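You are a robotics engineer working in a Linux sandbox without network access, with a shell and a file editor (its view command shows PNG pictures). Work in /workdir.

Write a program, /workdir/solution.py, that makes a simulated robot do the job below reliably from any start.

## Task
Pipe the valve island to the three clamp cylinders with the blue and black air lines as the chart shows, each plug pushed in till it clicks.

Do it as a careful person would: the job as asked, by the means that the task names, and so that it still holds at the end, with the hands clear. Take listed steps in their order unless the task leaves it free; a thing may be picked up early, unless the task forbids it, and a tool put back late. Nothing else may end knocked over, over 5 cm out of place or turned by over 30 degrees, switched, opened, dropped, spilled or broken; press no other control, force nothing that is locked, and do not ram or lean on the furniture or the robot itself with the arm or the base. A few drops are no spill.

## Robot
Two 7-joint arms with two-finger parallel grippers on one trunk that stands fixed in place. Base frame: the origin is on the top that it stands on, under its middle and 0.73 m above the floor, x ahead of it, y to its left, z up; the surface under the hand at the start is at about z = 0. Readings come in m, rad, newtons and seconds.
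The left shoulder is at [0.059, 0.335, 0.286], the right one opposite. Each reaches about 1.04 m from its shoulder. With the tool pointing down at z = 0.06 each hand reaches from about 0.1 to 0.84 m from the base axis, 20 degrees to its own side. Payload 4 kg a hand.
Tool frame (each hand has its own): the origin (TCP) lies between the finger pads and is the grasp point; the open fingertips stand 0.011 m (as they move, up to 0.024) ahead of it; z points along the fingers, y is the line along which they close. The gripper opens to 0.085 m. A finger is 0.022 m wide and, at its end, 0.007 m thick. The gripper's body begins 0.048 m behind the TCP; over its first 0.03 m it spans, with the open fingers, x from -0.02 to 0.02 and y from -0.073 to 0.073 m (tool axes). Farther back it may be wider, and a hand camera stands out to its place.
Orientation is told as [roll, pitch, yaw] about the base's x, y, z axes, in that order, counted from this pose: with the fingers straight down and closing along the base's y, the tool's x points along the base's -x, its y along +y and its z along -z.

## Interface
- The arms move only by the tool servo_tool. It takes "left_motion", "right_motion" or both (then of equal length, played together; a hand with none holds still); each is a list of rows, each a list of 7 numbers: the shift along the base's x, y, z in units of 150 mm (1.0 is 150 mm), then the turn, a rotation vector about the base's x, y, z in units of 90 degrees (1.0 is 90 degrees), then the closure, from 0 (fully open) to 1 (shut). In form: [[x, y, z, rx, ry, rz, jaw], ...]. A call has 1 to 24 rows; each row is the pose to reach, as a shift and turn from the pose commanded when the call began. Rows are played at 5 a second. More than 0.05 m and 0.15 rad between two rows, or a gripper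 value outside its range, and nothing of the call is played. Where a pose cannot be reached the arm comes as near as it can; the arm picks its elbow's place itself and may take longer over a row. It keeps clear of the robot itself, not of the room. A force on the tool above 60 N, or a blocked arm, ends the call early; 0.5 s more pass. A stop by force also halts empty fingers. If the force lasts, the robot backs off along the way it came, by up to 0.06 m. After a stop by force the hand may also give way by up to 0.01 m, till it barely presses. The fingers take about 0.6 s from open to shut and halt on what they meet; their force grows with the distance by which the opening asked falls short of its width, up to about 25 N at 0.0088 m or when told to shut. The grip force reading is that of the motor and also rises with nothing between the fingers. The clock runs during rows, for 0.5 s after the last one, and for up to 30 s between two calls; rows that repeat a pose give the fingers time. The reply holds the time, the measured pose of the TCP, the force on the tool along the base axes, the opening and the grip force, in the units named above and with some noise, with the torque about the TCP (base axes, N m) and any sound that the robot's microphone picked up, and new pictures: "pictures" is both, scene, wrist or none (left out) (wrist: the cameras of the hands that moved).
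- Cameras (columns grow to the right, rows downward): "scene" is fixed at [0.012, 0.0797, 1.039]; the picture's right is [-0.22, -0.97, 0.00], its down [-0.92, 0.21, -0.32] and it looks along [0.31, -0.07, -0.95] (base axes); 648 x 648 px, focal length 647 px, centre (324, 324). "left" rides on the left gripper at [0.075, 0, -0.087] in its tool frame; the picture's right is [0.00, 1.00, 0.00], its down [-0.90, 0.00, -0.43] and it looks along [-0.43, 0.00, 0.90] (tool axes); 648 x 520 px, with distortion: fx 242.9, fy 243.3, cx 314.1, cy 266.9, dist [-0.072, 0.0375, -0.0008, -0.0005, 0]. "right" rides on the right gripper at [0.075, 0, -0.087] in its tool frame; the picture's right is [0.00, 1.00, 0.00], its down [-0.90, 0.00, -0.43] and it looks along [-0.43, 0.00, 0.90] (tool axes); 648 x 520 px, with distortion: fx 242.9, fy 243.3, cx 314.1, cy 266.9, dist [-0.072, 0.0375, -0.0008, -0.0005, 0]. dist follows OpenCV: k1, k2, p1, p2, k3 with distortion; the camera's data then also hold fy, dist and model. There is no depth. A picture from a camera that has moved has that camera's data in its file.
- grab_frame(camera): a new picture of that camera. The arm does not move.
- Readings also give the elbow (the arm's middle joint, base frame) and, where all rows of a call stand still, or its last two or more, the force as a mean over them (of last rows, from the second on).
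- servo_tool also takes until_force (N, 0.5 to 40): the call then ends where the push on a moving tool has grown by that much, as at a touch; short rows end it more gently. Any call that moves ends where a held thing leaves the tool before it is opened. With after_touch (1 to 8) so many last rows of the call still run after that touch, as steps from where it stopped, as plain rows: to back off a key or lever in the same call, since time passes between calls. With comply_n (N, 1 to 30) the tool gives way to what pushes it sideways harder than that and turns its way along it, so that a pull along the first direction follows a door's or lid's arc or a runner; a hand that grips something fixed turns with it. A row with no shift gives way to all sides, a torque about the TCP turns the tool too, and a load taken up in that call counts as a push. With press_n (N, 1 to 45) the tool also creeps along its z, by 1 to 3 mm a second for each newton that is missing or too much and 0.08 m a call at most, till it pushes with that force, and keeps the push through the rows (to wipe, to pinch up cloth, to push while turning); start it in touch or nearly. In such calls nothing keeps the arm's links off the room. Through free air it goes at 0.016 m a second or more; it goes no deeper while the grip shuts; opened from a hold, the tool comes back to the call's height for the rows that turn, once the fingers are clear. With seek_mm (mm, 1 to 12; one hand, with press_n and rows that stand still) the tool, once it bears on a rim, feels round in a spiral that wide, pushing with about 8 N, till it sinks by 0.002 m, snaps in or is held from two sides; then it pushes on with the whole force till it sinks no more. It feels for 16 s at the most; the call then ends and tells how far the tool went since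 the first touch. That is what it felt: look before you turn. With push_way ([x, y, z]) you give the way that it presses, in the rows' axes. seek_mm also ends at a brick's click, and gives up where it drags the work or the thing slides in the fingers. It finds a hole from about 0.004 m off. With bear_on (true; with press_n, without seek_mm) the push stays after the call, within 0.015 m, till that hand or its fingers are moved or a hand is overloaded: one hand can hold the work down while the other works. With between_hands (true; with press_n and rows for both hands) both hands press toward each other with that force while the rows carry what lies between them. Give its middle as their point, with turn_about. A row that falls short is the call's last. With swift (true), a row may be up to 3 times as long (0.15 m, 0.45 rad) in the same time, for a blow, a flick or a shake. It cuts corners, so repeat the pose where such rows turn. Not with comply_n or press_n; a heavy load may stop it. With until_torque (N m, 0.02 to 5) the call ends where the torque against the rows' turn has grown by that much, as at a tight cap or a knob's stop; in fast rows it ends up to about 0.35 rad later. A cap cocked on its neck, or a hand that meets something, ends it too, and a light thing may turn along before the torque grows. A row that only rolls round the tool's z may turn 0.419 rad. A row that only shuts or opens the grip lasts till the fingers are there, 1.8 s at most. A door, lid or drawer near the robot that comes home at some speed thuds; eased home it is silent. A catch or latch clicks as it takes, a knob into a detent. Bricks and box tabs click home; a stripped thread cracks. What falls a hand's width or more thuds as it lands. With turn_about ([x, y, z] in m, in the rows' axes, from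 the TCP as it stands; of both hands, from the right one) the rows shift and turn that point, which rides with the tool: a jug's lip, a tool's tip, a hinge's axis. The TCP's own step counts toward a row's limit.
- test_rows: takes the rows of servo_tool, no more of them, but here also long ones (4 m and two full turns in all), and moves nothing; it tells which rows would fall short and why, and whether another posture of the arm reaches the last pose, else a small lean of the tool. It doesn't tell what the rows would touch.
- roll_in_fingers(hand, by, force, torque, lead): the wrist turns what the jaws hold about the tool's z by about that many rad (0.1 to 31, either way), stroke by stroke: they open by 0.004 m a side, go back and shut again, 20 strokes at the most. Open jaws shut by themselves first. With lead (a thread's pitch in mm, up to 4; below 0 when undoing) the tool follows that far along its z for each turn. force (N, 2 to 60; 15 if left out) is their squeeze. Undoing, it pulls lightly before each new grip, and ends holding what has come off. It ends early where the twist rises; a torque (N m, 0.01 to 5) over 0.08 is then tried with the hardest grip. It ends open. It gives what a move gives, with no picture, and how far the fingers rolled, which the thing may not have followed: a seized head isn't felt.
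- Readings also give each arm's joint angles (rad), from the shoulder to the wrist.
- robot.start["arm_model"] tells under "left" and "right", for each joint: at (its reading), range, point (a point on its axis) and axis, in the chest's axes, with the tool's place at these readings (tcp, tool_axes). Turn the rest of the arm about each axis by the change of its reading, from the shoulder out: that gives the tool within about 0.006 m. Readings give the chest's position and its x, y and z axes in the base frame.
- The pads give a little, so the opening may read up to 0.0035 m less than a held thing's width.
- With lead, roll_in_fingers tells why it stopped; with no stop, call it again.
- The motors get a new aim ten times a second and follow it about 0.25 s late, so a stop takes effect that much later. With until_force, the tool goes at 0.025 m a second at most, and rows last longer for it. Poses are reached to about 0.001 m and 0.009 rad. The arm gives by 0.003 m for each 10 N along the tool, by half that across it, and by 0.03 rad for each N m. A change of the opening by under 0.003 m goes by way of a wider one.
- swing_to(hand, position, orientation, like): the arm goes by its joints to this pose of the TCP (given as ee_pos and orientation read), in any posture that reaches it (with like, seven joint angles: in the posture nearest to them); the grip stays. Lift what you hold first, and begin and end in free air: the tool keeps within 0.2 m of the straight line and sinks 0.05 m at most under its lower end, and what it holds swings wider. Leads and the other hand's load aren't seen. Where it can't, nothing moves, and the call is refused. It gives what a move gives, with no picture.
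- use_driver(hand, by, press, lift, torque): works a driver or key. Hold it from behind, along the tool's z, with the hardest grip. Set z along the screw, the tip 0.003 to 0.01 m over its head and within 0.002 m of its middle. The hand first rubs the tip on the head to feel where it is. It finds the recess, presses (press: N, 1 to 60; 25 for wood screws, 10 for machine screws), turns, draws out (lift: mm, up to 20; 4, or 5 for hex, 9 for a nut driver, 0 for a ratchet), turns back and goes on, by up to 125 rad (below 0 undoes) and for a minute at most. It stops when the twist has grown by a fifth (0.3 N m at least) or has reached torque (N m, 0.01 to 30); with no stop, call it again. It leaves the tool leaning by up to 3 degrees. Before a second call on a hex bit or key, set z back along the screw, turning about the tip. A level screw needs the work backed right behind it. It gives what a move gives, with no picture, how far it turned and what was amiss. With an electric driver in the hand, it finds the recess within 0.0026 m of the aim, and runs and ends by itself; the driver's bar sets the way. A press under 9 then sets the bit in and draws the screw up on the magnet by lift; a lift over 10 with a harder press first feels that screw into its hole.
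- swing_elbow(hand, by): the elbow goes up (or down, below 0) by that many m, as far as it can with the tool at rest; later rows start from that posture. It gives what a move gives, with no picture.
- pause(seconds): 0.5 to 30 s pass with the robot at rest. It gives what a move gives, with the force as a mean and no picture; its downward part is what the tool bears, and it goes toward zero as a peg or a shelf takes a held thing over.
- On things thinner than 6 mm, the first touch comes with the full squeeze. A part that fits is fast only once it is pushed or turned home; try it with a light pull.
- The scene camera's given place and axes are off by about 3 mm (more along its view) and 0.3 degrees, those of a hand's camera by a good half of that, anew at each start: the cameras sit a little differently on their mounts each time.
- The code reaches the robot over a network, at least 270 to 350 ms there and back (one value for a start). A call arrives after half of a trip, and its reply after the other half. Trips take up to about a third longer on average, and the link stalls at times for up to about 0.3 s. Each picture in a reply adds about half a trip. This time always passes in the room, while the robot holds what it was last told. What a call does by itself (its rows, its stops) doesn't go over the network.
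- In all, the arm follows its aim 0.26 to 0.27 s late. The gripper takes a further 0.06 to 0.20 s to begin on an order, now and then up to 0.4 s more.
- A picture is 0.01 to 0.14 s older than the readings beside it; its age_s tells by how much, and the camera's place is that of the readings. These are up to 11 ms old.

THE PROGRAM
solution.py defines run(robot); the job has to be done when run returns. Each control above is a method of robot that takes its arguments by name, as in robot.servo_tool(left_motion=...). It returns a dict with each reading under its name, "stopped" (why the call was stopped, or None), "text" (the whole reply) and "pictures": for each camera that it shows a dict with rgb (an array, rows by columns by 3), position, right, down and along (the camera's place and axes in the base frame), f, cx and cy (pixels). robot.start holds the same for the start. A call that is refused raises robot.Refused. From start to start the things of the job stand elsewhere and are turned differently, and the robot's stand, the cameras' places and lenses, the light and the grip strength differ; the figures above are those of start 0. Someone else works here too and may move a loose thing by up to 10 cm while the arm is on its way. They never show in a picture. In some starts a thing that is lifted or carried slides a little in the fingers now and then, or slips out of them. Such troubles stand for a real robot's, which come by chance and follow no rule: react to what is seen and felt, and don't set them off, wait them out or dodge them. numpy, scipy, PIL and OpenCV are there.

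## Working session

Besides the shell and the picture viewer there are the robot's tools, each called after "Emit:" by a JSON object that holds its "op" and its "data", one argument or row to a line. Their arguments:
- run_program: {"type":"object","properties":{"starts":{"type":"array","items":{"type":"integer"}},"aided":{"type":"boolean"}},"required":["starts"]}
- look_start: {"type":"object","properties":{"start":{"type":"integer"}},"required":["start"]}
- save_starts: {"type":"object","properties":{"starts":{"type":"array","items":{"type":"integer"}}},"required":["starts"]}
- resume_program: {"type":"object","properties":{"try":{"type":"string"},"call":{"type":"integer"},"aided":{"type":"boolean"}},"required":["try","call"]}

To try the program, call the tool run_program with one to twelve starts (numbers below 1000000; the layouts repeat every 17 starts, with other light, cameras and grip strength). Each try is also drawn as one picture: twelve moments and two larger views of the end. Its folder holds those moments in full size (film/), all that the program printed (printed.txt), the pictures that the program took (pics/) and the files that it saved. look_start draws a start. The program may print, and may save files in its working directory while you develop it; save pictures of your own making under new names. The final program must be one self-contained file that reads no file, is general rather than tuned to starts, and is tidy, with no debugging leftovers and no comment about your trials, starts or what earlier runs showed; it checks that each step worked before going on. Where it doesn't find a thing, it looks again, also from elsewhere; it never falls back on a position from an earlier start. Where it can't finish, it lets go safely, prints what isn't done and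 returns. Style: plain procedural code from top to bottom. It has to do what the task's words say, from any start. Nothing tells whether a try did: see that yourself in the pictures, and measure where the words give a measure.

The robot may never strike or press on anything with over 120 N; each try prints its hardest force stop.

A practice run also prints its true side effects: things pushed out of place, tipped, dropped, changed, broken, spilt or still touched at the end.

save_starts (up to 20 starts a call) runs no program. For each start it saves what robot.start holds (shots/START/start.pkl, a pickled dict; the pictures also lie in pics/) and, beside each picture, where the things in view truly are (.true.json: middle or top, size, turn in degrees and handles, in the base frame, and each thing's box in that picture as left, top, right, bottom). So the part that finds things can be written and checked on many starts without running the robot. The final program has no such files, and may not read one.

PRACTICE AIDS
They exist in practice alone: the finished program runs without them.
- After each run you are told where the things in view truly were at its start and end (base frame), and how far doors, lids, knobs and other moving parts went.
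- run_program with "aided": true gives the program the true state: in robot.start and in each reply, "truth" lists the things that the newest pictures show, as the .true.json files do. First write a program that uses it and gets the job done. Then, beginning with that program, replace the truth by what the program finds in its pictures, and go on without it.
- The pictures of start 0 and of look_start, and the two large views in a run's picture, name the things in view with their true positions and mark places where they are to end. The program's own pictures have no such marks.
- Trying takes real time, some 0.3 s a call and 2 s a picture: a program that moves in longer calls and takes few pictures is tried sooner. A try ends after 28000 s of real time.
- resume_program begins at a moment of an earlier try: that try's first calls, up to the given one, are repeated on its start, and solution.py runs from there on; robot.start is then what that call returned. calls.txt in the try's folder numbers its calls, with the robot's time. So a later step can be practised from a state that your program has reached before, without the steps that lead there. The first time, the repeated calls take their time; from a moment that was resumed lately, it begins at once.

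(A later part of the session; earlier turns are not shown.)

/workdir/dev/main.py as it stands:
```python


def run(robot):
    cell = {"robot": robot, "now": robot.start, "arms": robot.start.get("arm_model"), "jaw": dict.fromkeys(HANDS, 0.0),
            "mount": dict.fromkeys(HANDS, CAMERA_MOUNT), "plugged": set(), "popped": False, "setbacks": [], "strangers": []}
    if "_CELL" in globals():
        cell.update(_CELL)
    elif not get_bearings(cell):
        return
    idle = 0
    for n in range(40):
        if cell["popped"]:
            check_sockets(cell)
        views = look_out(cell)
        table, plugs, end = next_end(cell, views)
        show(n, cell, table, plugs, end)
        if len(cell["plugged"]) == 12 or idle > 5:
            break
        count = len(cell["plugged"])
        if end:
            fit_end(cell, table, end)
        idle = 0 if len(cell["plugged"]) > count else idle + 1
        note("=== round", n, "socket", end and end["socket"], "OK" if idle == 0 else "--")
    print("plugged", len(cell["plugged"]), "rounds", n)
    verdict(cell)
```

View /workdir/v/a.png

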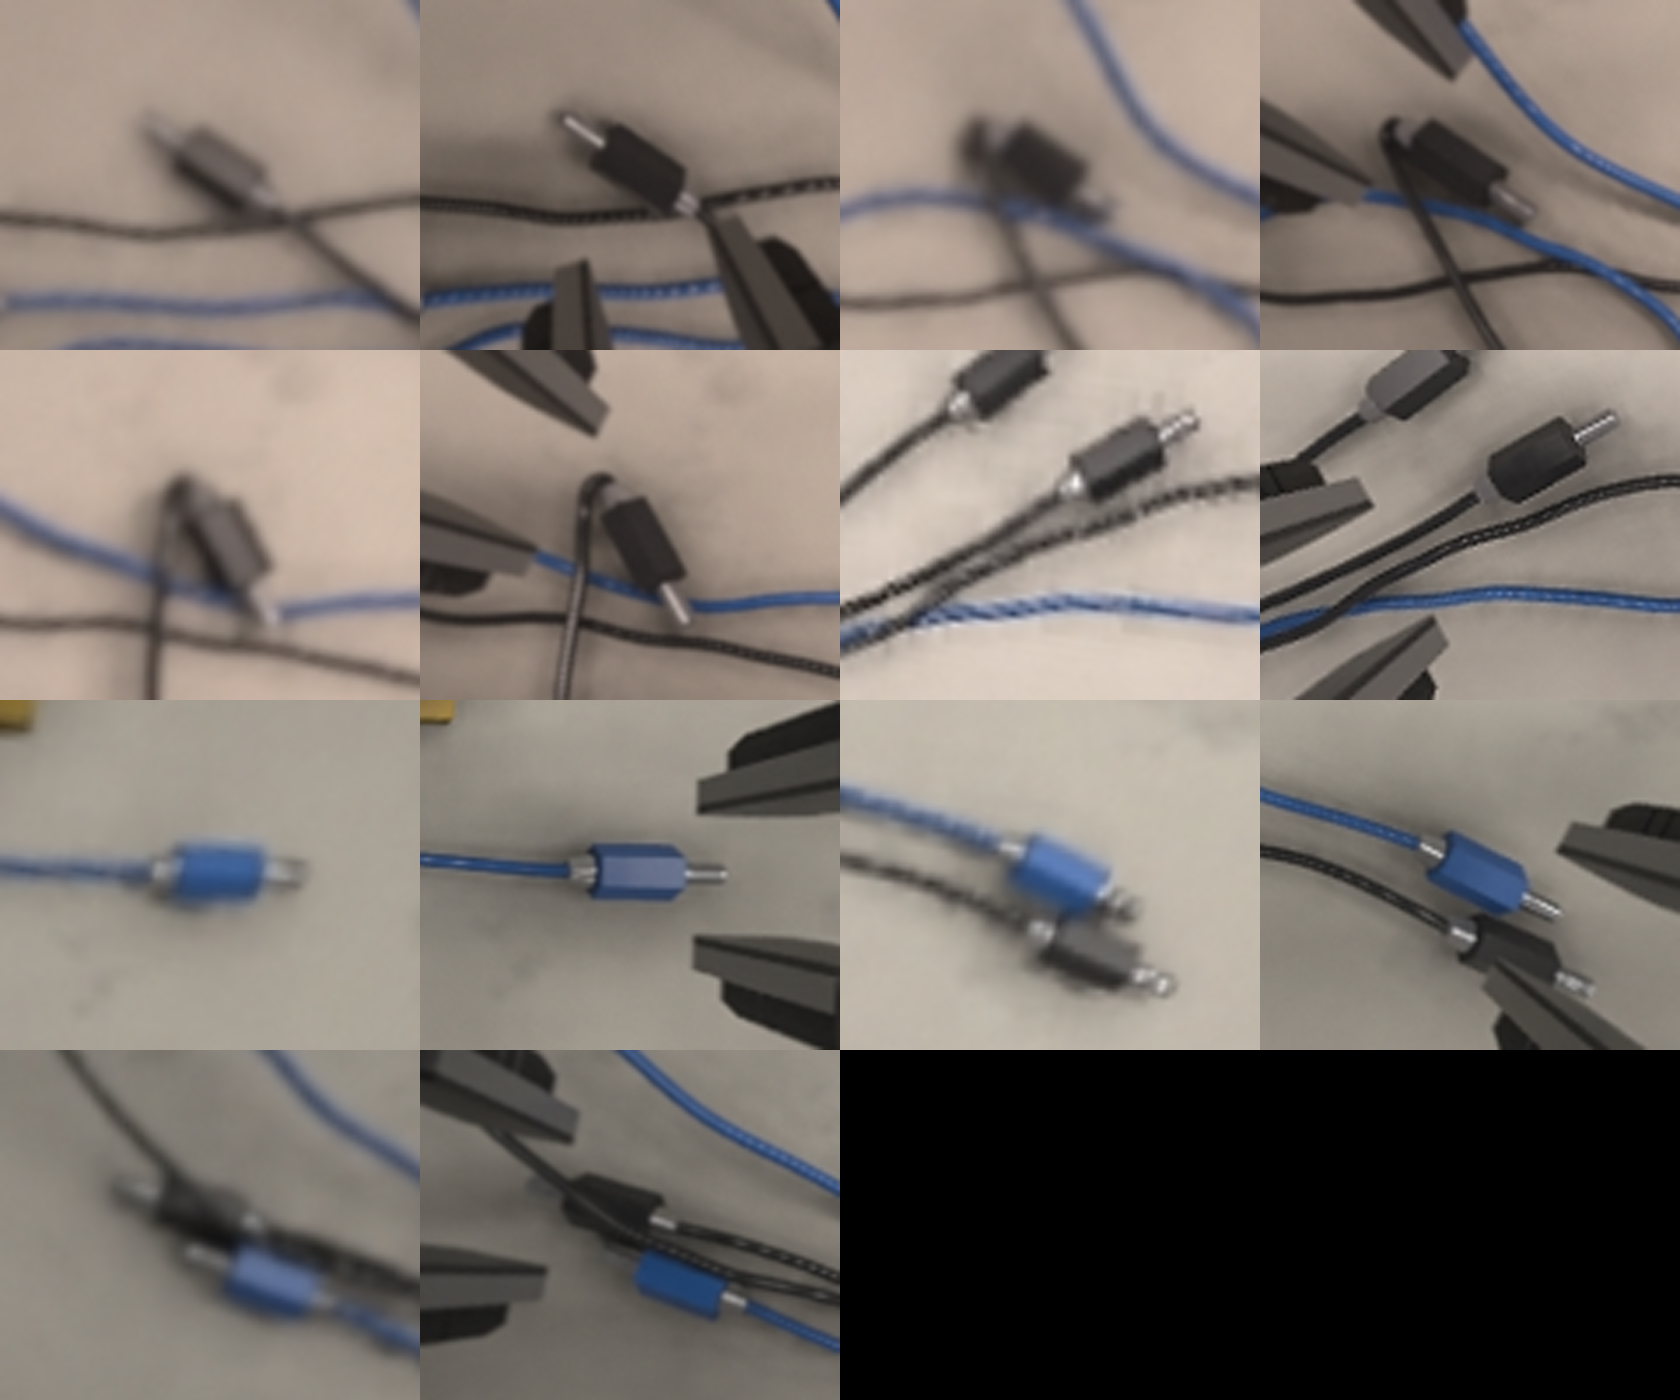

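```bash
cd /workdir; ls dev; wc -l dev/p*.py dev/main.py dev/debug.py; cat dev/p1_core.py
```

```text
all_plugs.pkl
base.py
brief.sh
build.sh
cam.py
debug.py
ev1.py
ev2.py
ev3.py
ev4.py
ev5.py
ev6.py
ev7.py
lib.py
main.py
mont.py
old_p5.txt
p1_core.py
p2_table.py
p3_unit.py
p4_arms.py
p5_pick.py
p6_plug.py
p7_plan.py
x1.py
x2.py
x3.py
x4.py
  131 dev/p1_core.py
  150 dev/p2_table.py
   98 dev/p3_unit.py
  138 dev/p4_arms.py
  183 dev/p5_pick.py
  108 dev/p6_plug.py
  114 dev/p7_plan.py
   25 dev/main.py
   55 dev/debug.py
 1002 total
import itertools

import cv2
import numpy as np
from scipy.spatial.transform import Rotation

HANDS = ("left", "right")
SIDE = {"left": 1.0, "right": -1.0}
DOWN = np.diag([-1.0, 1.0, -1.0])
UP = np.array([0.0, 0.0, 1.0])
OPEN, PLUG_OPENING, TUBE_OPENING, HOVER = 0.085, 0.024, 0.018, 0.055
CAMERA_MOUNT = np.array([0.075, 0.0, -0.0875])
SHOULDER, WRIST = np.array([0.06, 0.335, 0.286]), 0.31

# A plug: hex body, a stem in front and a ferrule behind. Its place is the middle of the body.
BODY_HALF, BODY_RADIUS, BODY_FLAT = 0.0125, 0.008, 0.007
STEM_END, FERRULE_END = 0.0255, 0.0195
GRIP_BACK = 0.0035  # gripped this far behind its middle, it clicks before the fingers meet the socket
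PLAIN_FIT = 0.3
TUBE_RADIUS, LINE_LENGTH, TRACE_STEP = 0.002, 0.495, 0.005
COLOURS = ("blue", "black")

# The unit, measured from the mouths of its sockets (x) and the middle of cylinder B (y).
SOCKET_Z, RING_RADIUS = 0.042, 0.0063
CAP_Z, CAP_BACK = 0.099, 0.019
CHART_FOOT, CHART_LEAN = 0.026, np.radians(30)
SOCKET_Y = {str(n + 1): 0.378 - 0.037 * n for n in range(6)}
SOCKET_Y.update({f"{name} {port}": y + dy for name, y in zip("ABC", (0.087, 0.0, -0.087))
                 for port, dy in (("OUT", 0.0185), ("IN", -0.0185))})
UNIT_ENDS = (-0.137, 0.426)

RANDOM = np.random.default_rng(0)


# ---------------------------------------------------------------- geometry

def heading(yaw):
    return np.stack([np.cos(yaw), np.sin(yaw)], axis=-1)


def wrap(angle):
    return (angle + np.pi) % (2 * np.pi) - np.pi


def tool_axes(yaw=0.0, tilt=0.0, lean=0.0):
    """Fingers down, the camera on the side opposite to yaw. The wrist tilts to the camera's side and leans to its right."""
    return Rotation.from_euler("yxz", [-tilt, lean, yaw]).as_matrix() @ DOWN


def tool_pose(reply, hand):
    return np.array(reply[hand + "_ee_pos"]), Rotation.from_euler("xyz", reply[hand + "_orientation"]).as_matrix() @ DOWN


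def refine(score, start, spread, rounds=9):
    """Maximises score, which rates many parameter rows at once, with a shrinking cloud of samples."""
    best, spread = np.array(start, float), np.array(spread, float)
    for _ in range(rounds):
        cloud = best + spread * RANDOM.uniform(-1, 1, (240, len(best)))
        cloud[0] = best
        best = cloud[np.argsort(score(cloud))[-4:]].mean(axis=0)
        spread = spread * 0.62
    return best, float(score(best[None])[0])


def project(view, points):
    local = (np.asarray(points) - view["position"]) @ view["axes"].T
    depth = np.maximum(local[..., 2], 1e-3)
    x, y = local[..., 0] / depth, local[..., 1] / depth
    k1, k2, p1, p2, k3 = view["dist"]
    r2 = x * x + y * y
    gain = 1 + r2 * (k1 + r2 * (k2 + r2 * k3))
    u = x * gain + 2 * p1 * x * y + p2 * (r2 + 2 * x * x)
    v = y * gain + p1 * (r2 + 2 * y * y) + 2 * p2 * x * y
    return np.stack([view["cx"] + view["f"] * u, view["cy"] + view["fy"] * v], axis=-1)


def sample(image, pixels):
    """Bilinear samples of image at an array (n, m, 2) of (column, row)."""
    return cv2.remap(image, pixels.astype(np.float32), None, cv2.INTER_LINEAR, borderMode=cv2.BORDER_REPLICATE)


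def make_view(reply, hand, mount):
    picture = reply["pictures"][hand]
    tcp, turn = tool_pose(reply, hand)
    return {"rgb": picture["rgb"].astype(np.float32), "tcp": tcp, "turn": turn, "position": tcp + turn @ mount,
            "axes": np.array([picture["right"], picture["down"], picture["along"]]),
            "f": picture["f"], "fy": picture.get("fy", picture["f"]), "cx": picture["cx"], "cy": picture["cy"],
            "dist": picture.get("dist", np.zeros(5)), "gap": reply[hand + "_finger_gap"]}


def finger_reach(gap):
    """How far the fingertips stand ahead of the TCP at this opening."""
    return np.sqrt(0.0571 ** 2 - (gap / 2 - 0.0049) ** 2) - 0.0326


def in_sight(view, pixels):
    """Which pixels lie inside the picture and beside the gripper."""
    half, tip = view["gap"] / 2, finger_reach(view["gap"])
    marks = np.array([[0.012, half, tip], [-0.011, half - 0.002, tip], [-0.011, half, tip - 0.035], [0, 0, tip]])
    near, far, root, middle = project(view, view["tcp"] + marks @ view["turn"].T)
    column, row = pixels[..., 0], pixels[..., 1]
    between = (np.abs(column - middle[0]) < far[0] - middle[0]) & (row < root[1])
    return (column > 1) & (column < view["rgb"].shape[1] - 2) & (row > 1) & ((row < near[1] - 2) | between)


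def edge_points(edges, count=8, offset=0.0005):
    """Points just inside and just outside straight edges, each given as (from, to, outward)."""
    start, end, outward = np.array(edges, float).transpose(1, 0, 2)[:, :, None]
    on = start + (end - start) * np.linspace(0, 1, count)[:, None]
    return (on - offset * outward).reshape(-1, 3), (on + offset * outward).reshape(-1, 3)


def fit_mount(views):
    """The camera's place on the hand, from the outline of the open fingertips in some of its pictures."""
    view = views[-1]
    bright = np.log(cv2.GaussianBlur(np.max([v["rgb"].mean(axis=2) for v in views], axis=0), (0, 0), 0.8) + 20)
    half, edges = view["gap"] / 2, []
    for s in (-1, 1):
        edges += [([0.0085, s * (half + 0.001), 0.011], [0.0085, s * (half + 0.006), 0.011], [0.6, 0, 0.8]),
                  ([0.0085, s * (half + 0.001), 0.011], [0.0085, s * (half + 0.006), 0.011], [0.6, 0, 0.8]),
                  ([0.006, s * half, 0.011], [-0.006, s * half, 0.011], [0, -s, 0]),
                  ([-0.0107, s * half, 0.005], [-0.0107, s * half, -0.018], [0, -s, 0])]
    inside, outside = edge_points(edges)

    def score(mounts):
        seen = [sample(bright, project(view, view["position"] + (points - mounts[:, None]) @ view["turn"].T))
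                for points in (inside, outside)]
        return np.tanh(3 * (seen[1] - seen[0])).mean(axis=1) + 2 * (seen[1] - seen[0]).mean(axis=1)

    tries = [refine(score, CAMERA_MOUNT, [0.005, 0.005, 0.006], 11) for _ in range(4)]
    return max(tries, key=lambda t: t[1])[0]
```

```bash
cd /workdir; cat dev/p2_table.py dev/p3_unit.py
```

```text
# ---------------------------------------------------------------- the table from above

def top_view(views, xs, ys, height):
    """The views redrawn on a level plane at 1 mm a cell: rows run along x, columns along y.

    Each layer holds the colours, the cells in sight, and how much farther they are than from the nearest camera."""
    x, y = np.meshgrid(np.arange(xs[0], xs[1], 0.001), np.arange(ys[0], ys[1], 0.001), indexing="ij")
    points = np.stack([x, y, np.full_like(x, height)], axis=-1)
    layers = []
    for view in views:
        pixels = project(view, points)
        seen = in_sight(view, pixels)
        layers.append((sample(view["rgb"], pixels), seen, np.linalg.norm(points - view["position"], axis=-1) + ~seen))
    nearest = np.min([distance for _, _, distance in layers], axis=0)
    return x, y, [(rgb, seen, distance - nearest) for rgb, seen, distance in layers]


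def off_table(cell, x, y):
    """Where the unit, the wall, the arms' feet and the post stand."""
    across = y - cell["unit"][1]
    unit = (x > cell["unit"][0]) & (across > UNIT_ENDS[0] - 0.004) & (across < UNIT_ENDS[1] + 0.004)
    feet = np.hypot(x - SHOULDER[0], np.abs(y) - SHOULDER[1]) < 0.056
    return unit | feet | (y > cell["wall"] - 0.012) | ((x < 0.105) & (np.abs(y) < 0.06))


def disc(width):
    return cv2.getStructuringElement(cv2.MORPH_ELLIPSE, (width, width))


def rate_cells(rgb, seen):
    """How dark, blue and black each cell is against the table around it, and how like a tube of each colour."""
    filled = cv2.blur(rgb * seen[..., None], (91, 91)) / (cv2.blur(seen.astype(np.float32), (91, 91))[..., None] + 1e-4)
    rgb = np.where(seen[..., None], rgb, filled).clip(0, 255)
    closed = cv2.morphologyEx(cv2.GaussianBlur(rgb, (0, 0), 1.5), cv2.MORPH_CLOSE, np.ones((21, 21), np.uint8))
    ratio = rgb / (np.maximum(cv2.blur(closed, (7, 7)), cv2.medianBlur(rgb.astype(np.uint8), 51)) + 1)
    dark = seen * (1 - ratio[..., 0]).clip(0, 1)
    tint = 1.5 * (ratio[..., 2] - ratio[..., 0]).clip(0, 1)
    maps = {"dark": dark, "blue": np.minimum(dark, tint), "black": (dark - tint).clip(0, 1)}
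    thin = dark - 0.7 * cv2.morphologyEx(dark, cv2.MORPH_OPEN, disc(15))
    for colour in COLOURS:
        maps[colour + " tube"] = cv2.GaussianBlur((np.minimum(maps[colour], thin) / 0.35).clip(0, 1), (0, 0), 0.8)
    return maps


def map_table(cell, views, xs, ys, height=BODY_FLAT):
    """Maps of the table from the nearest view. Tubes come from both views where they meet, so that a raised one has no gap."""
    x, y, layers = top_view(views, xs, ys, height)
    table = {"origin": np.array([xs[0], ys[0]])}
    for rgb, seen, farther in layers:
        for name, values in rate_cells(rgb, seen & ~off_table(cell, x, y)).items():
            table[name] = np.maximum(table.get(name, 0), values * (farther <= (0.07 if "tube" in name else 0)))
    return table


def read_map(table, layer, points):
    """Values of a map at an array (n, m, 2) of places (x, y)."""
    return sample(table[layer], ((points - table["origin"]) / 0.001)[..., ::-1])


def patch(along, across):
    """A grid of (along, across) offsets given in mm, mirrored about the axis."""
    return np.array([(a, s * c) for s in (-1, 1) for a in along for c in across]) / 1000


def around(poses, offsets):
    """The offsets set out from each pose (x, y, yaw)."""
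    ahead, left = heading(poses[:, 2:3]), heading(poses[:, 2:3] + np.pi / 2)
    return poses[:, None, :2] + ahead * offsets[:, :1] + left * offsets[:, 1:]


def fit_plug(table, colour, place):
    """The pose of a plug's body near place, and how like a plug it is. Its top may glare, so its flanks count most."""
    parts = [(patch(range(-10, 11, 2), (5, 6.5)), 0.7, 0.3), (patch(range(-10, 11, 4), (1, 3)), 0.15, 0),
             (patch((-11.5, 11.5), (1, 3)), 0.15, 0), (patch(range(-10, 11, 2), (10,)), -0.5, 0),
             (patch((-17, 17), (6, 8)), -0.5, 0)]

    def score(poses):
        total = 0
        for offsets, weight, lopsided in parts:
            sides = np.minimum(read_map(table, colour, around(poses, offsets)), 0.55).reshape(len(poses), 2, -1).mean(axis=2)
            total = total + weight * sides.mean(axis=1) - lopsided * np.abs(sides[:, 0] - sides[:, 1])
        return total

    shifts = np.linspace(-0.006, 0.006, 5)
    first = np.stack(np.meshgrid(place[0] + shifts, place[1] + shifts, np.arange(0, np.pi, np.pi / 12)), axis=-1).reshape(-1, 3)
    return refine(score, first[np.argmax(score(first))], [0.004, 0.004, 0.3], 8)


def tail_strength(table, colour, pose):
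    """How plainly a tube leaves the ferrule at the back of this pose."""
    bends, shifts = np.meshgrid(np.linspace(-14, 14, 15), np.linspace(-0.002, 0.002, 3))
    back = np.r_[np.arange(0.021, 0.026, 0.001), np.arange(0.026, 0.05, 0.003)]
    sideways = shifts.reshape(-1, 1) + bends.reshape(-1, 1) * (back - 0.012) ** 2
    offsets = np.stack([-np.broadcast_to(back, sideways.shape), sideways], axis=-1).reshape(-1, 2)
    values = read_map(table, colour + " tube", around(pose[None], offsets)).reshape(sideways.shape)
    return float((values.mean(axis=1) - 0.006 * np.abs(bends.ravel())).max())


def find_plugs(table):
    """The plugs that lie on the table, each with its colour, place and the yaw that its stem points to.

    One with a tube at both ends is listed both ways round."""
    bodies = []
    for colour in COLOURS:
        solid = cv2.morphologyEx(cv2.blur(table[colour], (3, 3)), cv2.MORPH_CLOSE, disc(9))
        core = cv2.GaussianBlur(cv2.erode(solid, disc(11)), (0, 0), 3)
        for _ in range(40):
            row, column = np.unravel_index(np.argmax(core), core.shape)
            if core[row, column] < 0.11:
                break
            cv2.circle(core, (int(column), int(row)), 10, 0, -1)
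            bodies.append((colour, *fit_plug(table, colour, table["origin"] + 0.001 * np.array([row, column]))))
    plugs = []
    for colour, pose, fit in sorted(bodies, key=lambda body: -body[2]):
        if fit > 0.2 and all(np.linalg.norm(pose[:2] - plug["place"]) > 0.0135 for plug in plugs):
            tails = {yaw: tail_strength(table, colour, np.r_[pose[:2], yaw]) for yaw in (wrap(pose[2]), wrap(pose[2] + np.pi))}
            plugs += [{"colour": colour, "place": pose[:2], "yaw": yaw, "fit": fit}
                      for yaw, tail in tails.items() if tail > max(tails.values()) - 0.3]
    return plugs


def tail_of(plug):
    return plug["place"] - FERRULE_END * heading(plug["yaw"])


def trace(table, colour, start, yaw, plugs):
    """Follows a tube for a line's length by beam search.

    Gives (score, path, plug), best first: the best way to each of the plugs, and the best way that ends at none."""
    paths, yaws, scores = start[None, None], np.array([yaw]), np.zeros(1)
    turns = np.linspace(-0.48, 0.48, 9)
    ends = [(-np.inf, None, plug) for plug in plugs + [None]]
    for length in np.arange(TRACE_STEP, LINE_LENGTH + 0.07, TRACE_STEP):
        ahead = yaws[:, None] + turns
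        tips = paths[:, -1:] + TRACE_STEP * heading(ahead)
        totals = (scores[:, None] + read_map(table, colour + " tube", tips) - 1 - 5 * turns ** 2).ravel()
        order = np.argsort(-totals)
        bins = np.round(np.column_stack([tips.reshape(-1, 2) / 0.002, ahead.ravel() / 0.2])) @ [1e6, 1e3, 1]
        keep = order[np.sort(np.unique(bins[order], return_index=True)[1])[:700]]
        paths = np.concatenate([paths[keep // len(turns)], tips.reshape(-1, 1, 2)[keep]], axis=1)
        yaws, scores = ahead.ravel()[keep], totals[keep]
        for n, (best, _, plug) in enumerate(ends if length > LINE_LENGTH - 0.09 else []):
            miss = 10 if plug is None else (np.linalg.norm(paths[:, -1] - tail_of(plug), axis=1) / 0.003
                                            + 2 * wrap(yaws - plug["yaw"]) ** 2)
            ratings = scores - miss - ((length - LINE_LENGTH) / 0.02) ** 2
            if ratings.max() > best:
                ends[n] = (ratings.max(), paths[np.argmax(ratings)], plug)
    return sorted(ends, key=lambda end: -end[0])


# ---------------------------------------------------------------- the unit, the wall and the chart

def socket_place(cell, socket):
    return np.array([cell["unit"][0], cell["unit"][1] + SOCKET_Y[socket], SOCKET_Z])


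def root_of(cell, socket):
    """Where the tube leaves a plug that sits in this socket."""
    return socket_place(cell, socket) - (BODY_HALF + FERRULE_END, 0, 0)


def fit_rings(views, unit, sockets, spread):
    """The unit's place near the given one that lays these sockets' blue rings on the pictures, and how well."""
    turns = np.linspace(0, 2 * np.pi, 16, endpoint=False)
    circle = np.column_stack([np.zeros(16), np.cos(turns), np.sin(turns)])
    middles = np.array([[0, SOCKET_Y[socket], SOCKET_Z] for socket in sockets])
    rings = [(middles[:, None] + radius * circle).reshape(-1, 3) for radius in (RING_RADIUS, 0.003, 0.0105)]
    blues = [cv2.GaussianBlur((v["rgb"][..., 2] - v["rgb"][..., 0]) / (v["rgb"].mean(axis=2) + 30), (0, 0), 0.8) for v in views]

    def score(units):
        shifts = np.pad(units, ((0, 0), (0, 1)))[:, None]
        total = 0
        for view, blue in zip(views, blues):
            on, within, beyond = [sample(blue, project(view, shifts + ring)) for ring in rings]
            total = total + np.tanh(2 * (on - (within + beyond) / 2)).mean(axis=1)
        return total / len(views)

    return refine(score, unit, [spread, spread])


def find_unit(views):
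    """The unit's place, from the cylinders' yellow caps and the sockets' rings; None if they don't show."""
    x, y, layers = top_view(views, (0.25, 0.75), (-0.65, 0.45), CAP_Z)
    caps = np.zeros((75, 281), np.float32)
    for middle in (53, 140, 227):
        caps[20:55, middle - 32:middle + 33] = 1
    yellow = np.max([seen * ((np.minimum(rgb[..., 0], 1.2 * rgb[..., 1]) - 1.3 * rgb[..., 2]) / 60).clip(0, 1)
                     for rgb, seen, _ in layers], axis=0)
    match = cv2.matchTemplate(yellow, caps - caps.mean(), cv2.TM_CCORR) / (caps.var() * caps.size)
    row, column = np.unravel_index(np.argmax(match), match.shape)
    if match[row, column] < 0.25:
        return None
    rated = []
    for slipped in np.clip([column - 87, column, column + 87], 0, match.shape[1] - 1):
        unit, fit = fit_rings(views, [x[row + 20, 0] - CAP_BACK, y[0, slipped + 140]], list(SOCKET_Y), 0.012)
        rated.append((fit + 0.08 * match[row, slipped], unit))
    note("unit fits", [round(float(f[0]), 3) for f in rated])
    return max(rated, key=lambda found: found[0])[1]


def find_wall(view):
    """Where the table ends on the left: at the foot of a wall, or where this view ends."""
    x, y, [(rgb, seen, _)] = top_view([view], (view["tcp"][0] - 0.25, view["tcp"][0]), (view["tcp"][1], 0.9), 0.0)
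    light = cv2.blur(np.log(rgb.mean(axis=2) + 10), (5, 9))
    both = seen[:, :-14] & seen[:, 14:]
    drop = np.quantile((light[:, :-14] - light[:, 14:]) * both, 0.4, axis=0)
    return y[0, 7 + np.argmax(drop)] if drop.max() > 0.08 else y[0, np.sum(both.mean(axis=0) > 0.7)]


def letter_shapes():
    """A, B and C as the chart prints them, at 1 mm a cell."""
    strokes = {"A": [[(2, 23), (12, 3), (22, 23)], [(6, 17), (18, 17)]],
               "B": [[(5, 3), (5, 22), (16, 22), (20, 18), (16, 12), (5, 12)], [(5, 3), (15, 3), (19, 7), (15, 12)]],
               "C": [[(20, 7), (13, 3), (6, 6), (4, 12), (6, 19), (13, 22), (20, 18)]]}
    shapes = {}
    for letter, lines in strokes.items():
        shape = cv2.polylines(np.zeros((26, 25), np.float32), [np.array(line) for line in lines], False, 1, 3)
        shapes[letter] = cv2.GaussianBlur(shape, (0, 0), 1.2)
    return shapes


def read_chart(cell, view):
    """The chart's rows as (valve port, colour, cylinder port); None if the reading makes no sense."""
    up, across = np.meshgrid(np.arange(0.35, 0.07, -0.001), np.arange(0.14, -0.11, -0.001), indexing="ij")
    points = np.stack([cell["unit"][0] + CHART_FOOT + up * np.sin(CHART_LEAN), cell["unit"][1] + across,
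                       up * np.cos(CHART_LEAN)], axis=-1)
    rgb = sample(view["rgb"], project(view, points))
    ink = 1 - rgb / (cv2.morphologyEx(rgb, cv2.MORPH_CLOSE, np.ones((13, 13), np.uint8)) + 1)
    middles = [round(18 + 35.4 * n) for n in range(6)]
    frames = np.zeros((214, 180), np.float32)
    for middle in middles:
        cv2.rectangle(frames, (40, middle - 14), (174, middle + 14), 1, 1)
        cv2.line(frames, (0, middle), (40, middle), 1, 4)
    match = cv2.matchTemplate(ink[..., 0].copy(), cv2.GaussianBlur(frames, (0, 0), 1.5), cv2.TM_CCOEFF)
    top, left = np.unravel_index(np.argmax(match), match.shape)
    chart = []
    for number, middle in enumerate(middles):
        row = ink[top + middle - 16:top + middle + 17, left:]
        likeness = {letter: cv2.matchTemplate(row[:, 48:81, 0].copy(), shape, cv2.TM_CCOEFF_NORMED).max()
                    for letter, shape in letter_shapes().items()}
        long_word = row[8:25, 136:166, 0].mean() > 0.4 * row[8:25, 95:125, 0].mean()
        red, _, blue = row[14:19, 5:35].mean(axis=(0, 1))
        chart.append((str(number + 1), "blue" if blue < 0.7 * red else "black",
                      max(likeness, key=likeness.get) + (" OUT" if long_word else " IN")))
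    sound = len({port for _, _, port in chart}) == 6 and [colour for _, colour, _ in chart].count("blue") == 3
    return chart if sound else None
```

```bash
cd /workdir; cat dev/p4_arms.py dev/p5_pick.py
```

```text
# ---------------------------------------------------------------- room for the arms

def hand_outline(gap):
    """Points on the gripper, its camera and the wrist, in the tool frame."""
    half, tip = gap / 2, finger_reach(gap)
    profile = np.array([(0.011, half + 0.0075, tip), (0.011, half + 0.0075, tip - 0.035), (0.0135, half + 0.031, tip - 0.051),
                        (0.014, 0.064 + half / 5, -0.066), (0.04, 0.045, -0.085), (0.05, 0.05, -0.14), (0.05, 0.05, -0.3)])
    corners = np.linspace(profile[:-1], profile[1:], 4).reshape(-1, 3)
    camera = np.array([(0.102, 0.026, -0.085), (0.055, 0.026, -0.07), (0.11, 0.026, -0.11)])
    return np.vstack([corners * (x, y, 1) for x in (-1, 0, 1) for y in (-1, 1)] + [camera, camera * (1, -1, 1)])


def clearance(cell, points):
    """The least distance from each set of points to the unit, its plugs, the chart, the wall and the robot's feet."""
    x, y = cell["unit"]
    boxes = [((x, y - 0.115, 0.033), (1, y + 0.388, 0.051)),
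             ((x + 0.004, y + UNIT_ENDS[0], -1), (1, y + UNIT_ENDS[1], 0.008)),
             ((x + 0.009, y - 0.126, -1), (1, y + 0.41, 0.088)),
             ((x + CAP_BACK, y - 0.121, -1), (1, y + 0.121, CAP_Z)),
             ((-1, cell["wall"], -1), (1, 2, 2)), ((-1, -0.06, -1), (0.105, 0.06, 0.08)), ((-1, -0.06, -1), (0.07, 0.1, 2))]
    boxes += [((x + CHART_FOOT + z * np.tan(CHART_LEAN), y - 0.095, -1), (1, y + 0.34, z + 0.03))
              for z in np.arange(0.05, 0.31, 0.03)]
    boxes += [(socket_place(cell, socket) - (0.033, 0.008, 0.008), socket_place(cell, socket) + (0, 0.008, 0.008))
              for socket in cell["plugged"]]
    low, high = np.array(boxes).transpose(1, 0, 2)
    outside = np.maximum(low - points[..., None, :], points[..., None, :] - high)
    to_boxes = np.linalg.norm(outside.clip(0), axis=-1) + outside.max(axis=-1).clip(None, 0)
    to_feet = np.hypot(points[..., 0] - SHOULDER[0], np.abs(points[..., 1]) - SHOULDER[1]) - 0.055
    return np.minimum(to_boxes.min(axis=-1), to_feet).min(axis=-1)


def has_room(cell, hand, place, axes, gap, margin=0.003):
    """Whether the hand fits there and the wrist is neither too near its shoulder nor too far."""
    span = np.linalg.norm(place - WRIST * axes[:, 2] - SHOULDER * (1, SIDE[hand], 1))
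    return 0.26 < span < 0.7 and clearance(cell, place + hand_outline(gap) @ axes.T) > margin


def arm_frames(cell, hand, angles):
    """For rows of joint angles: a point on each joint, each joint's axis, the TCP and the tool's axes."""
    model = cell["arms"][hand]
    turn, shift = np.tile(np.eye(3), (len(angles), 1, 1)), np.tile(cell["now"]["chest position"], (len(angles), 1))
    points, spins = [], []
    for angle, at, axis, point in zip(angles.T, model["at"], np.array(model["axis"]), np.array(model["point"])):
        points.append(turn @ point + shift)
        spins.append(turn @ axis)
        turn = turn @ Rotation.from_rotvec(np.outer(angle - at, axis)).as_matrix()
        shift = points[-1] - turn @ point
    return np.stack(points, axis=1), np.stack(spins, axis=1), turn @ model["tcp"] + shift, turn @ np.transpose(model["tool_axes"])


def postures(cell, hand, place, axes):
    """Joint angles that put the tool there, the most comfortable first."""
    now = np.array(cell["now"][hand + "_joint angles"])
    angles = RANDOM.uniform([-1.5, 0, -1.5, 1, -1, 0.5, -3], [1.5, 1, 1.5, 2.3, 1, 1.6, 3], (90, 7))
    angles[:10] = now + RANDOM.normal(0, 0.1, (10, 7))
    for _ in range(22):
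        points, spins, tcp, turn = arm_frames(cell, hand, angles)
        miss = np.hstack([place - tcp, 0.3 * Rotation.from_matrix(axes @ turn.transpose(0, 2, 1)).as_rotvec()])
        effect = np.concatenate([np.cross(spins, tcp[:, None] - points), 0.3 * spins], axis=2)
        step = (effect @ np.linalg.solve(effect.transpose(0, 2, 1) @ effect + 1e-4 * np.eye(6), miss[..., None]))[..., 0]
        angles = wrap(angles + step / np.maximum(1, 2 * np.abs(step).max(axis=1, keepdims=True)))
    low, high = np.transpose(cell["arms"][hand]["range"])
    margin, elbow = np.minimum(angles - low, high - angles), points[:, 3]
    usable = (np.linalg.norm(miss, axis=1) < 0.001) & (margin.min(axis=1) > 0.04) & (elbow[:, 2] > 0.45)
    usable &= (elbow[:, 1] < cell["wall"] - 0.085) & (SIDE[hand] * elbow[:, 1] > 0.03)
    cost = (8 * ((0.4 - margin).clip(0) ** 2).sum(axis=1) + 0.1 * np.abs(angles - now).sum(axis=1) - 3 * elbow[:, 2]
            + 6 * (elbow[:, 1] - cell["wall"] + 0.14).clip(0) + 3 * (0.2 - SIDE[hand] * elbow[:, 1]).clip(0))
    return [angles[n] for n in np.argsort(cost) if usable[n]]


def swing_is_clear(cell, hand, posture):
    """Whether the hand and the elbow stay clear while the joints go evenly to this posture."""
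    way = np.linspace(cell["now"][hand + "_joint angles"], posture, 16)
    points, _, tcp, turn = arm_frames(cell, hand, way)
    outline = tcp[:, None] + hand_outline(cell["now"][hand + "_finger_gap"]) @ turn.transpose(0, 2, 1)
    room, elbow = clearance(cell, outline), points[:, 3, 1]
    return (room.min() > min(0.03, room[0] - 0.002, room[-1] - 0.002) and tcp[:, 2].min() > min(tcp[[0, -1], 2]) - 0.02
            and elbow.max() < max(cell["wall"] - 0.075, elbow[0] + 0.002))


# ---------------------------------------------------------------- moves

def call(cell, control, **arguments):
    """Runs one of the robot's controls; True if it went through."""
    try:
        cell["now"] = getattr(cell["robot"], control)(**arguments)
    except cell["robot"].Refused:
        return False
    cell["popped"] |= heard(cell, "pop")
    return not cell["now"]["stopped"]


def heard(cell, sound):
    return sound in str(cell["now"].get("heard"))


def tcp_of(cell, hand):
    return tool_pose(cell["now"], hand)[0]


def slide(cell, hand, place=None, axes=None, gap=None, step=0.03, rest=0, **options):
    """Moves the tool in a straight line and the fingers to an opening; True if nothing stopped it."""
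    if gap is not None:
        cell["jaw"][hand] = float(np.clip(1 - gap / OPEN, 0, 1))
    tcp, turn = tool_pose(cell["now"], hand)
    shift = np.zeros(3) if place is None else place - tcp
    spin = np.zeros(3) if axes is None else Rotation.from_matrix(axes @ turn.T).as_rotvec()
    count = int(np.clip(np.ceil(max(np.linalg.norm(shift) / step, np.linalg.norm(spin) / 0.13)), 1, 24 - rest))
    rows = [[*map(float, np.r_[shift / 0.15, spin / (np.pi / 2)] * n / count), cell["jaw"][hand]] for n in range(1, count + 1)]
    return call(cell, "servo_tool", **{hand + "_motion": rows + rows[-1:] * rest, "pictures": "none", **options})


def swing(cell, hand, place, axes, splits=2):
    """Takes the tool to a pose in free air by the joints, in a posture of our choosing; True if it got there."""
    options = postures(cell, hand, place, axes)
    orientation = Rotation.from_matrix(axes @ DOWN).as_euler("xyz").tolist()
    for posture in [p for p in options[:10] if swing_is_clear(cell, hand, p)][:2]:
        if call(cell, "swing_to", hand=hand, position=np.array(place).tolist(), orientation=orientation, like=posture.tolist()):
            return True
    if not options or not splits:
        return False
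    halfway = (np.array(cell["now"][hand + "_joint angles"]) + options[0]) / 2
    middle = (tcp_of(cell, hand) + place) / 2
    middle = np.array([np.clip(middle[0], 0.3, cell["unit"][0] - 0.1), middle[1], middle[2] + 0.02])
    ahead = -arm_frames(cell, hand, halfway[None])[3][0, :, 0]
    return (swing(cell, hand, middle, tool_axes(np.arctan2(ahead[1], ahead[0])), splits - 1)
            and swing(cell, hand, place, axes, splits - 1))


def look(cell, hands, gap=None):
    """New views from the cameras of these hands, which stand still for it."""
    if gap is not None:
        cell["jaw"].update(dict.fromkeys(hands, 1 - gap / OPEN))
    rows = {hand + "_motion": [[0.0] * 6 + [cell["jaw"][hand]]] for hand in hands}
    call(cell, "servo_tool", pictures="wrist", **rows)
    return [make_view(cell["now"], hand, cell["mount"][hand]) for hand in hands]


def make_way(cell, hand, place):
    """Moves the other hand aside if it stands near this place."""
    other = HANDS[1 - HANDS.index(hand)]
    if SIDE[hand] * (place[1] - tcp_of(cell, other)[1]) < 0.22:
        aside = min(place[1] - 0.28 * SIDE[hand], cell["wall"] - 0.14)
        swing(cell, other, np.array([0.33, aside, 0.36]), tool_axes(0.9 * SIDE[other]))


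def lookout(cell, hand, shift=0.0):
    """The pose from which a hand's camera sees its half of the table."""
    x, y = cell["unit"] + (-0.17, 0.15 + 0.21 * SIDE[hand]) + shift
    return np.array([x, y, 0.32]), tool_axes(0.14 * SIDE[hand])


def look_out(cell, shift=0.0):
    """Takes both hands to their lookouts, the one that stands aside last, and gives their views."""
    for hand in sorted(HANDS, key=lambda h: SIDE[h] * (tcp_of(cell, h)[1] - cell["unit"][1] - 0.15)):
        place, axes = lookout(cell, hand, shift)
        if np.linalg.norm(tcp_of(cell, hand) - place) > 0.005 and not swing(cell, hand, place, axes):
            slide(cell, hand, tcp_of(cell, hand) + (0, 0, 0.06))
            swing(cell, hand, place, axes)
    return look(cell, HANDS, OPEN)


# ---------------------------------------------------------------- picking and placing

def grip_place(place, axes, height):
    """The TCP that puts a thing whose axis lies at this place and height between the pads, the tips just off the table."""
    rise = finger_reach(0.016) * -axes[2, 2] + 0.011 * abs(axes[2, 0]) + 0.001
    along = -0.016 * axes[2, 0]
    return np.r_[place, height] - axes @ (along, 0, (height - rise - along * axes[2, 0]) / axes[2, 2])


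def can_grip(cell, hand, place, axes, gap):
    """Whether the hand may work at this place on the table: on its side of the cell, with room and in reach."""
    across = place[1] - cell["unit"][1]
    return ((across > -0.02 if hand == "left" else across < 0.28) and has_room(cell, hand, place, axes, gap)
            and has_room(cell, hand, place + HOVER * UP, axes, gap))


def plug_grip(plug):
    axes = tool_axes(plug["yaw"])
    return grip_place(plug["place"] - GRIP_BACK * heading(plug["yaw"]), axes, BODY_FLAT), axes


def clutter(table, plug, across=(12, 15, 18)):
    """How much lies this many mm beside a plug, where the fingers go down."""
    beside = read_map(table, "dark", around(np.r_[plug["place"], plug["yaw"]][None], patch(range(-15, 13, 3), across)))
    return float((beside - 0.15).clip(0).mean())


def setbacks(cell, place, radius=0.03):
    """How often something was tried in vain at this place."""
    return sum(np.linalg.norm(place - earlier) < radius for earlier in cell["setbacks"])


def lower_and_shut(cell, hand, place, axes):
    """Goes down over a thing and shuts the fingers; gives their opening, or 0 if the way down was barred."""
    slide(cell, hand, place + 0.014 * UP, axes)
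    if not slide(cell, hand, place, step=0.004, until_force=9):
        slide(cell, hand, tcp_of(cell, hand) + 0.001 * UP)
    if tcp_of(cell, hand)[2] > place[2] + 0.0055:
        return 0
    slide(cell, hand, gap=0)
    return cell["now"][hand + "_finger_gap"]


def let_go(cell, hand):
    slide(cell, hand, gap=PLUG_OPENING + 0.002)
    slide(cell, hand, tcp_of(cell, hand) + 0.08 * UP)


def holds_plug(cell, hand):
    return 0.0125 < cell["now"][hand + "_finger_gap"] < 0.0185


def look_closely(cell, hand, plug):
    """The plug as seen from just above it; None if it isn't there."""
    x, y = plug["place"]
    table = map_table(cell, look(cell, [hand], PLUG_OPENING), (x - 0.08, x + 0.08), (y - 0.08, y + 0.08))
    near = [p for p in find_plugs(table) if p["colour"] == plug["colour"]
            and np.linalg.norm(p["place"] - plug["place"]) < 0.015 and abs(wrap(p["yaw"] - plug["yaw"])) < 0.7]
    note("close look", [(np.round((p["place"] - plug["place"]) * 1000, 1).tolist(), round(np.degrees(wrap(p["yaw"] - plug["yaw"]))), round(p["fit"], 2)) for p in near])
    return near[0] if near else None


def pick_plug(cell, hand, plug):
    """Takes a plug from the table with its stem pointing away from the camera. Gives the pose of the grip, or None."""
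    place, axes = plug_grip(plug)
    make_way(cell, hand, place)
    plug = swing(cell, hand, place + HOVER * UP, axes) and look_closely(cell, hand, plug)
    if not plug or not has_room(cell, hand, *plug_grip(plug), PLUG_OPENING, margin=0.001):
        return None
    place, axes = plug_grip(plug)
    if lower_and_shut(cell, hand, place, axes) and holds_plug(cell, hand):
        place = tcp_of(cell, hand)
        slide(cell, hand, place + 0.07 * UP)
        if holds_plug(cell, hand):
            return place, axes
    let_go(cell, hand)
    return None


def lay_down(cell, hand, place, axes):
    if holds_plug(cell, hand) and swing(cell, hand, place + HOVER * UP, axes):
        slide(cell, hand, place + 0.002 * UP, step=0.01, until_force=9)
    let_go(cell, hand)


def within_line(cell, anchor, place, length=LINE_LENGTH):
    """Whether so much of a line that hangs from anchor, if any, reaches this place with some slack."""
    return anchor is None or np.linalg.norm(place - root_of(cell, anchor)[:2]) < length - 0.03


def bare_spot(cell, table, hand, plug, anchor):
    """The plug as it would lie on a bare spot nearby, where this hand can grip it afresh."""
    shifts, spots = np.arange(-0.12, 0.121, 0.015), [(np.inf, plug)]
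    for shift in itertools.product(shifts, shifts):
        spot = dict(plug, place=plug["place"] + shift, yaw=1.3 * SIDE[hand])
        if within_line(cell, anchor, spot["place"]) and can_grip(cell, hand, *plug_grip(spot), PLUG_OPENING + 0.03):
            cost = np.linalg.norm(shift) + 0.5 * SIDE[hand] * shift[1] + 0.1 * setbacks(cell, spot["place"])
            spots.append((cost + 10 * clutter(table, spot, range(0, 28, 3)), spot))
    return min(spots, key=lambda spot: spot[0])[1]


def pinch_points(cell, table, path):
    """Ways to pinch this tube, the best first, as (length of tube to the plug, hand, TCP, axes). The path starts at the plug."""
    ways, off_tube = [], np.cumsum(read_map(table, "dark", path[None])[0] < 0.15)
    for n in range(4, min(len(path) - 6, np.sum(off_tube < 6)), 2):
        along = path[n - 2] - path[n + 2]
        yaw = np.arctan2(along[1], along[0])
        beside = read_map(table, "dark", around(np.r_[path[n], yaw][None], patch(range(-12, 13, 3), (7, 10, 13, 16))))
        cost = 3 * abs(n * TRACE_STEP - 0.04) + 3 * beside.mean() + 0.5 * beside.max() + 0.4 * setbacks(cell, path[n], 0.02)
        for hand, flip, tilt in itertools.product(HANDS, (0, np.pi), (0, 0.25, -0.25, 0.5, -0.5)):
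            turn = wrap(yaw + flip)
            axes = tool_axes(turn, tilt)
            place = grip_place(path[n], axes, TUBE_RADIUS)
            if SIDE[hand] * turn > 0 and can_grip(cell, hand, place, axes, TUBE_OPENING):
                far = 0.3 * np.linalg.norm(place - SHOULDER * (1, SIDE[hand], 1))
                ways.append((cost + 0.5 * abs(tilt) + far, n * TRACE_STEP, hand, place, axes))
    return [way[1:] for way in sorted(ways, key=lambda way: way[0])]


def drag_goal(cell, table, path, way, for_hand, anchor):
    """Where to take the pinched tube so that its plug trails to a clear spot that for_hand can grip."""
    length, hand, place, axes = way
    home = np.array([cell["unit"][0] - 0.125, np.clip(SIDE[for_hand] * (path[0, 1] - cell["unit"][1] - 0.15), 0.05, 0.3)])
    home[1] = cell["unit"][1] + 0.15 + SIDE[for_hand] * home[1]
    held_yaw, goals = np.arctan2(-axes[1, 0], -axes[0, 0]), []
    for spot in itertools.product(np.arange(0.18, cell["unit"][0] - 0.05, 0.025), place[1] + np.arange(-0.3, 0.31, 0.03)):
        to_plug = path[0] - spot
        yaw, span = np.arctan2(to_plug[1], to_plug[0]), np.linalg.norm(to_plug)
        plug = {"place": spot + heading(yaw) * (min(length, span) + FERRULE_END), "yaw": yaw}
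        turn = np.clip(wrap(2 * (yaw - held_yaw)) / 2, -0.6, 0.6)
        end = np.r_[spot, place[2]], Rotation.from_euler("z", turn).as_matrix() @ axes
        if (np.linalg.norm(spot - place[:2]) > 0.04 and within_line(cell, anchor, spot, LINE_LENGTH - length)
                and can_grip(cell, hand, *end, TUBE_OPENING)):
            cost = (np.linalg.norm(plug["place"] - home) + 0.2 * np.linalg.norm(spot - home) + 0.3 * clutter(table, plug)
                    + 0.05 * abs(wrap(yaw - SIDE[for_hand] * np.pi / 2))
                    + 0.2 * (not can_grip(cell, for_hand, *plug_grip(plug), PLUG_OPENING + 0.02)))
            goals.append((cost, end))
    return min(goals, key=lambda goal: goal[0])[1] if goals else None


def drag_clear(cell, table, path, for_hand, anchor):
    """Pinches a tube and gently draws its plug to where it can be gripped. The path starts at the plug."""
    for way in pinch_points(cell, table, path)[:12]:
        _, hand, place, axes = way
        goal = drag_goal(cell, table, path, way, for_hand, anchor)
        if goal is None or not (postures(cell, hand, place, axes) and postures(cell, hand, *goal)):
            continue
        note("drag", hand, way[0], place, "to", goal[0])
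        cell["setbacks"].append(place[:2])
        make_way(cell, hand, min(place, goal[0], key=lambda p: SIDE[hand] * p[1]))
        if swing(cell, hand, place + HOVER * UP, axes):
            slide(cell, hand, gap=TUBE_OPENING)
            if 0.001 < lower_and_shut(cell, hand, place, axes) < 0.0095:
                slide(cell, hand, place + 0.02 * UP)
                slide(cell, hand, goal[0] + 0.02 * UP, goal[1], step=0.015, until_force=4)
            let_go(cell, hand)
        return
```

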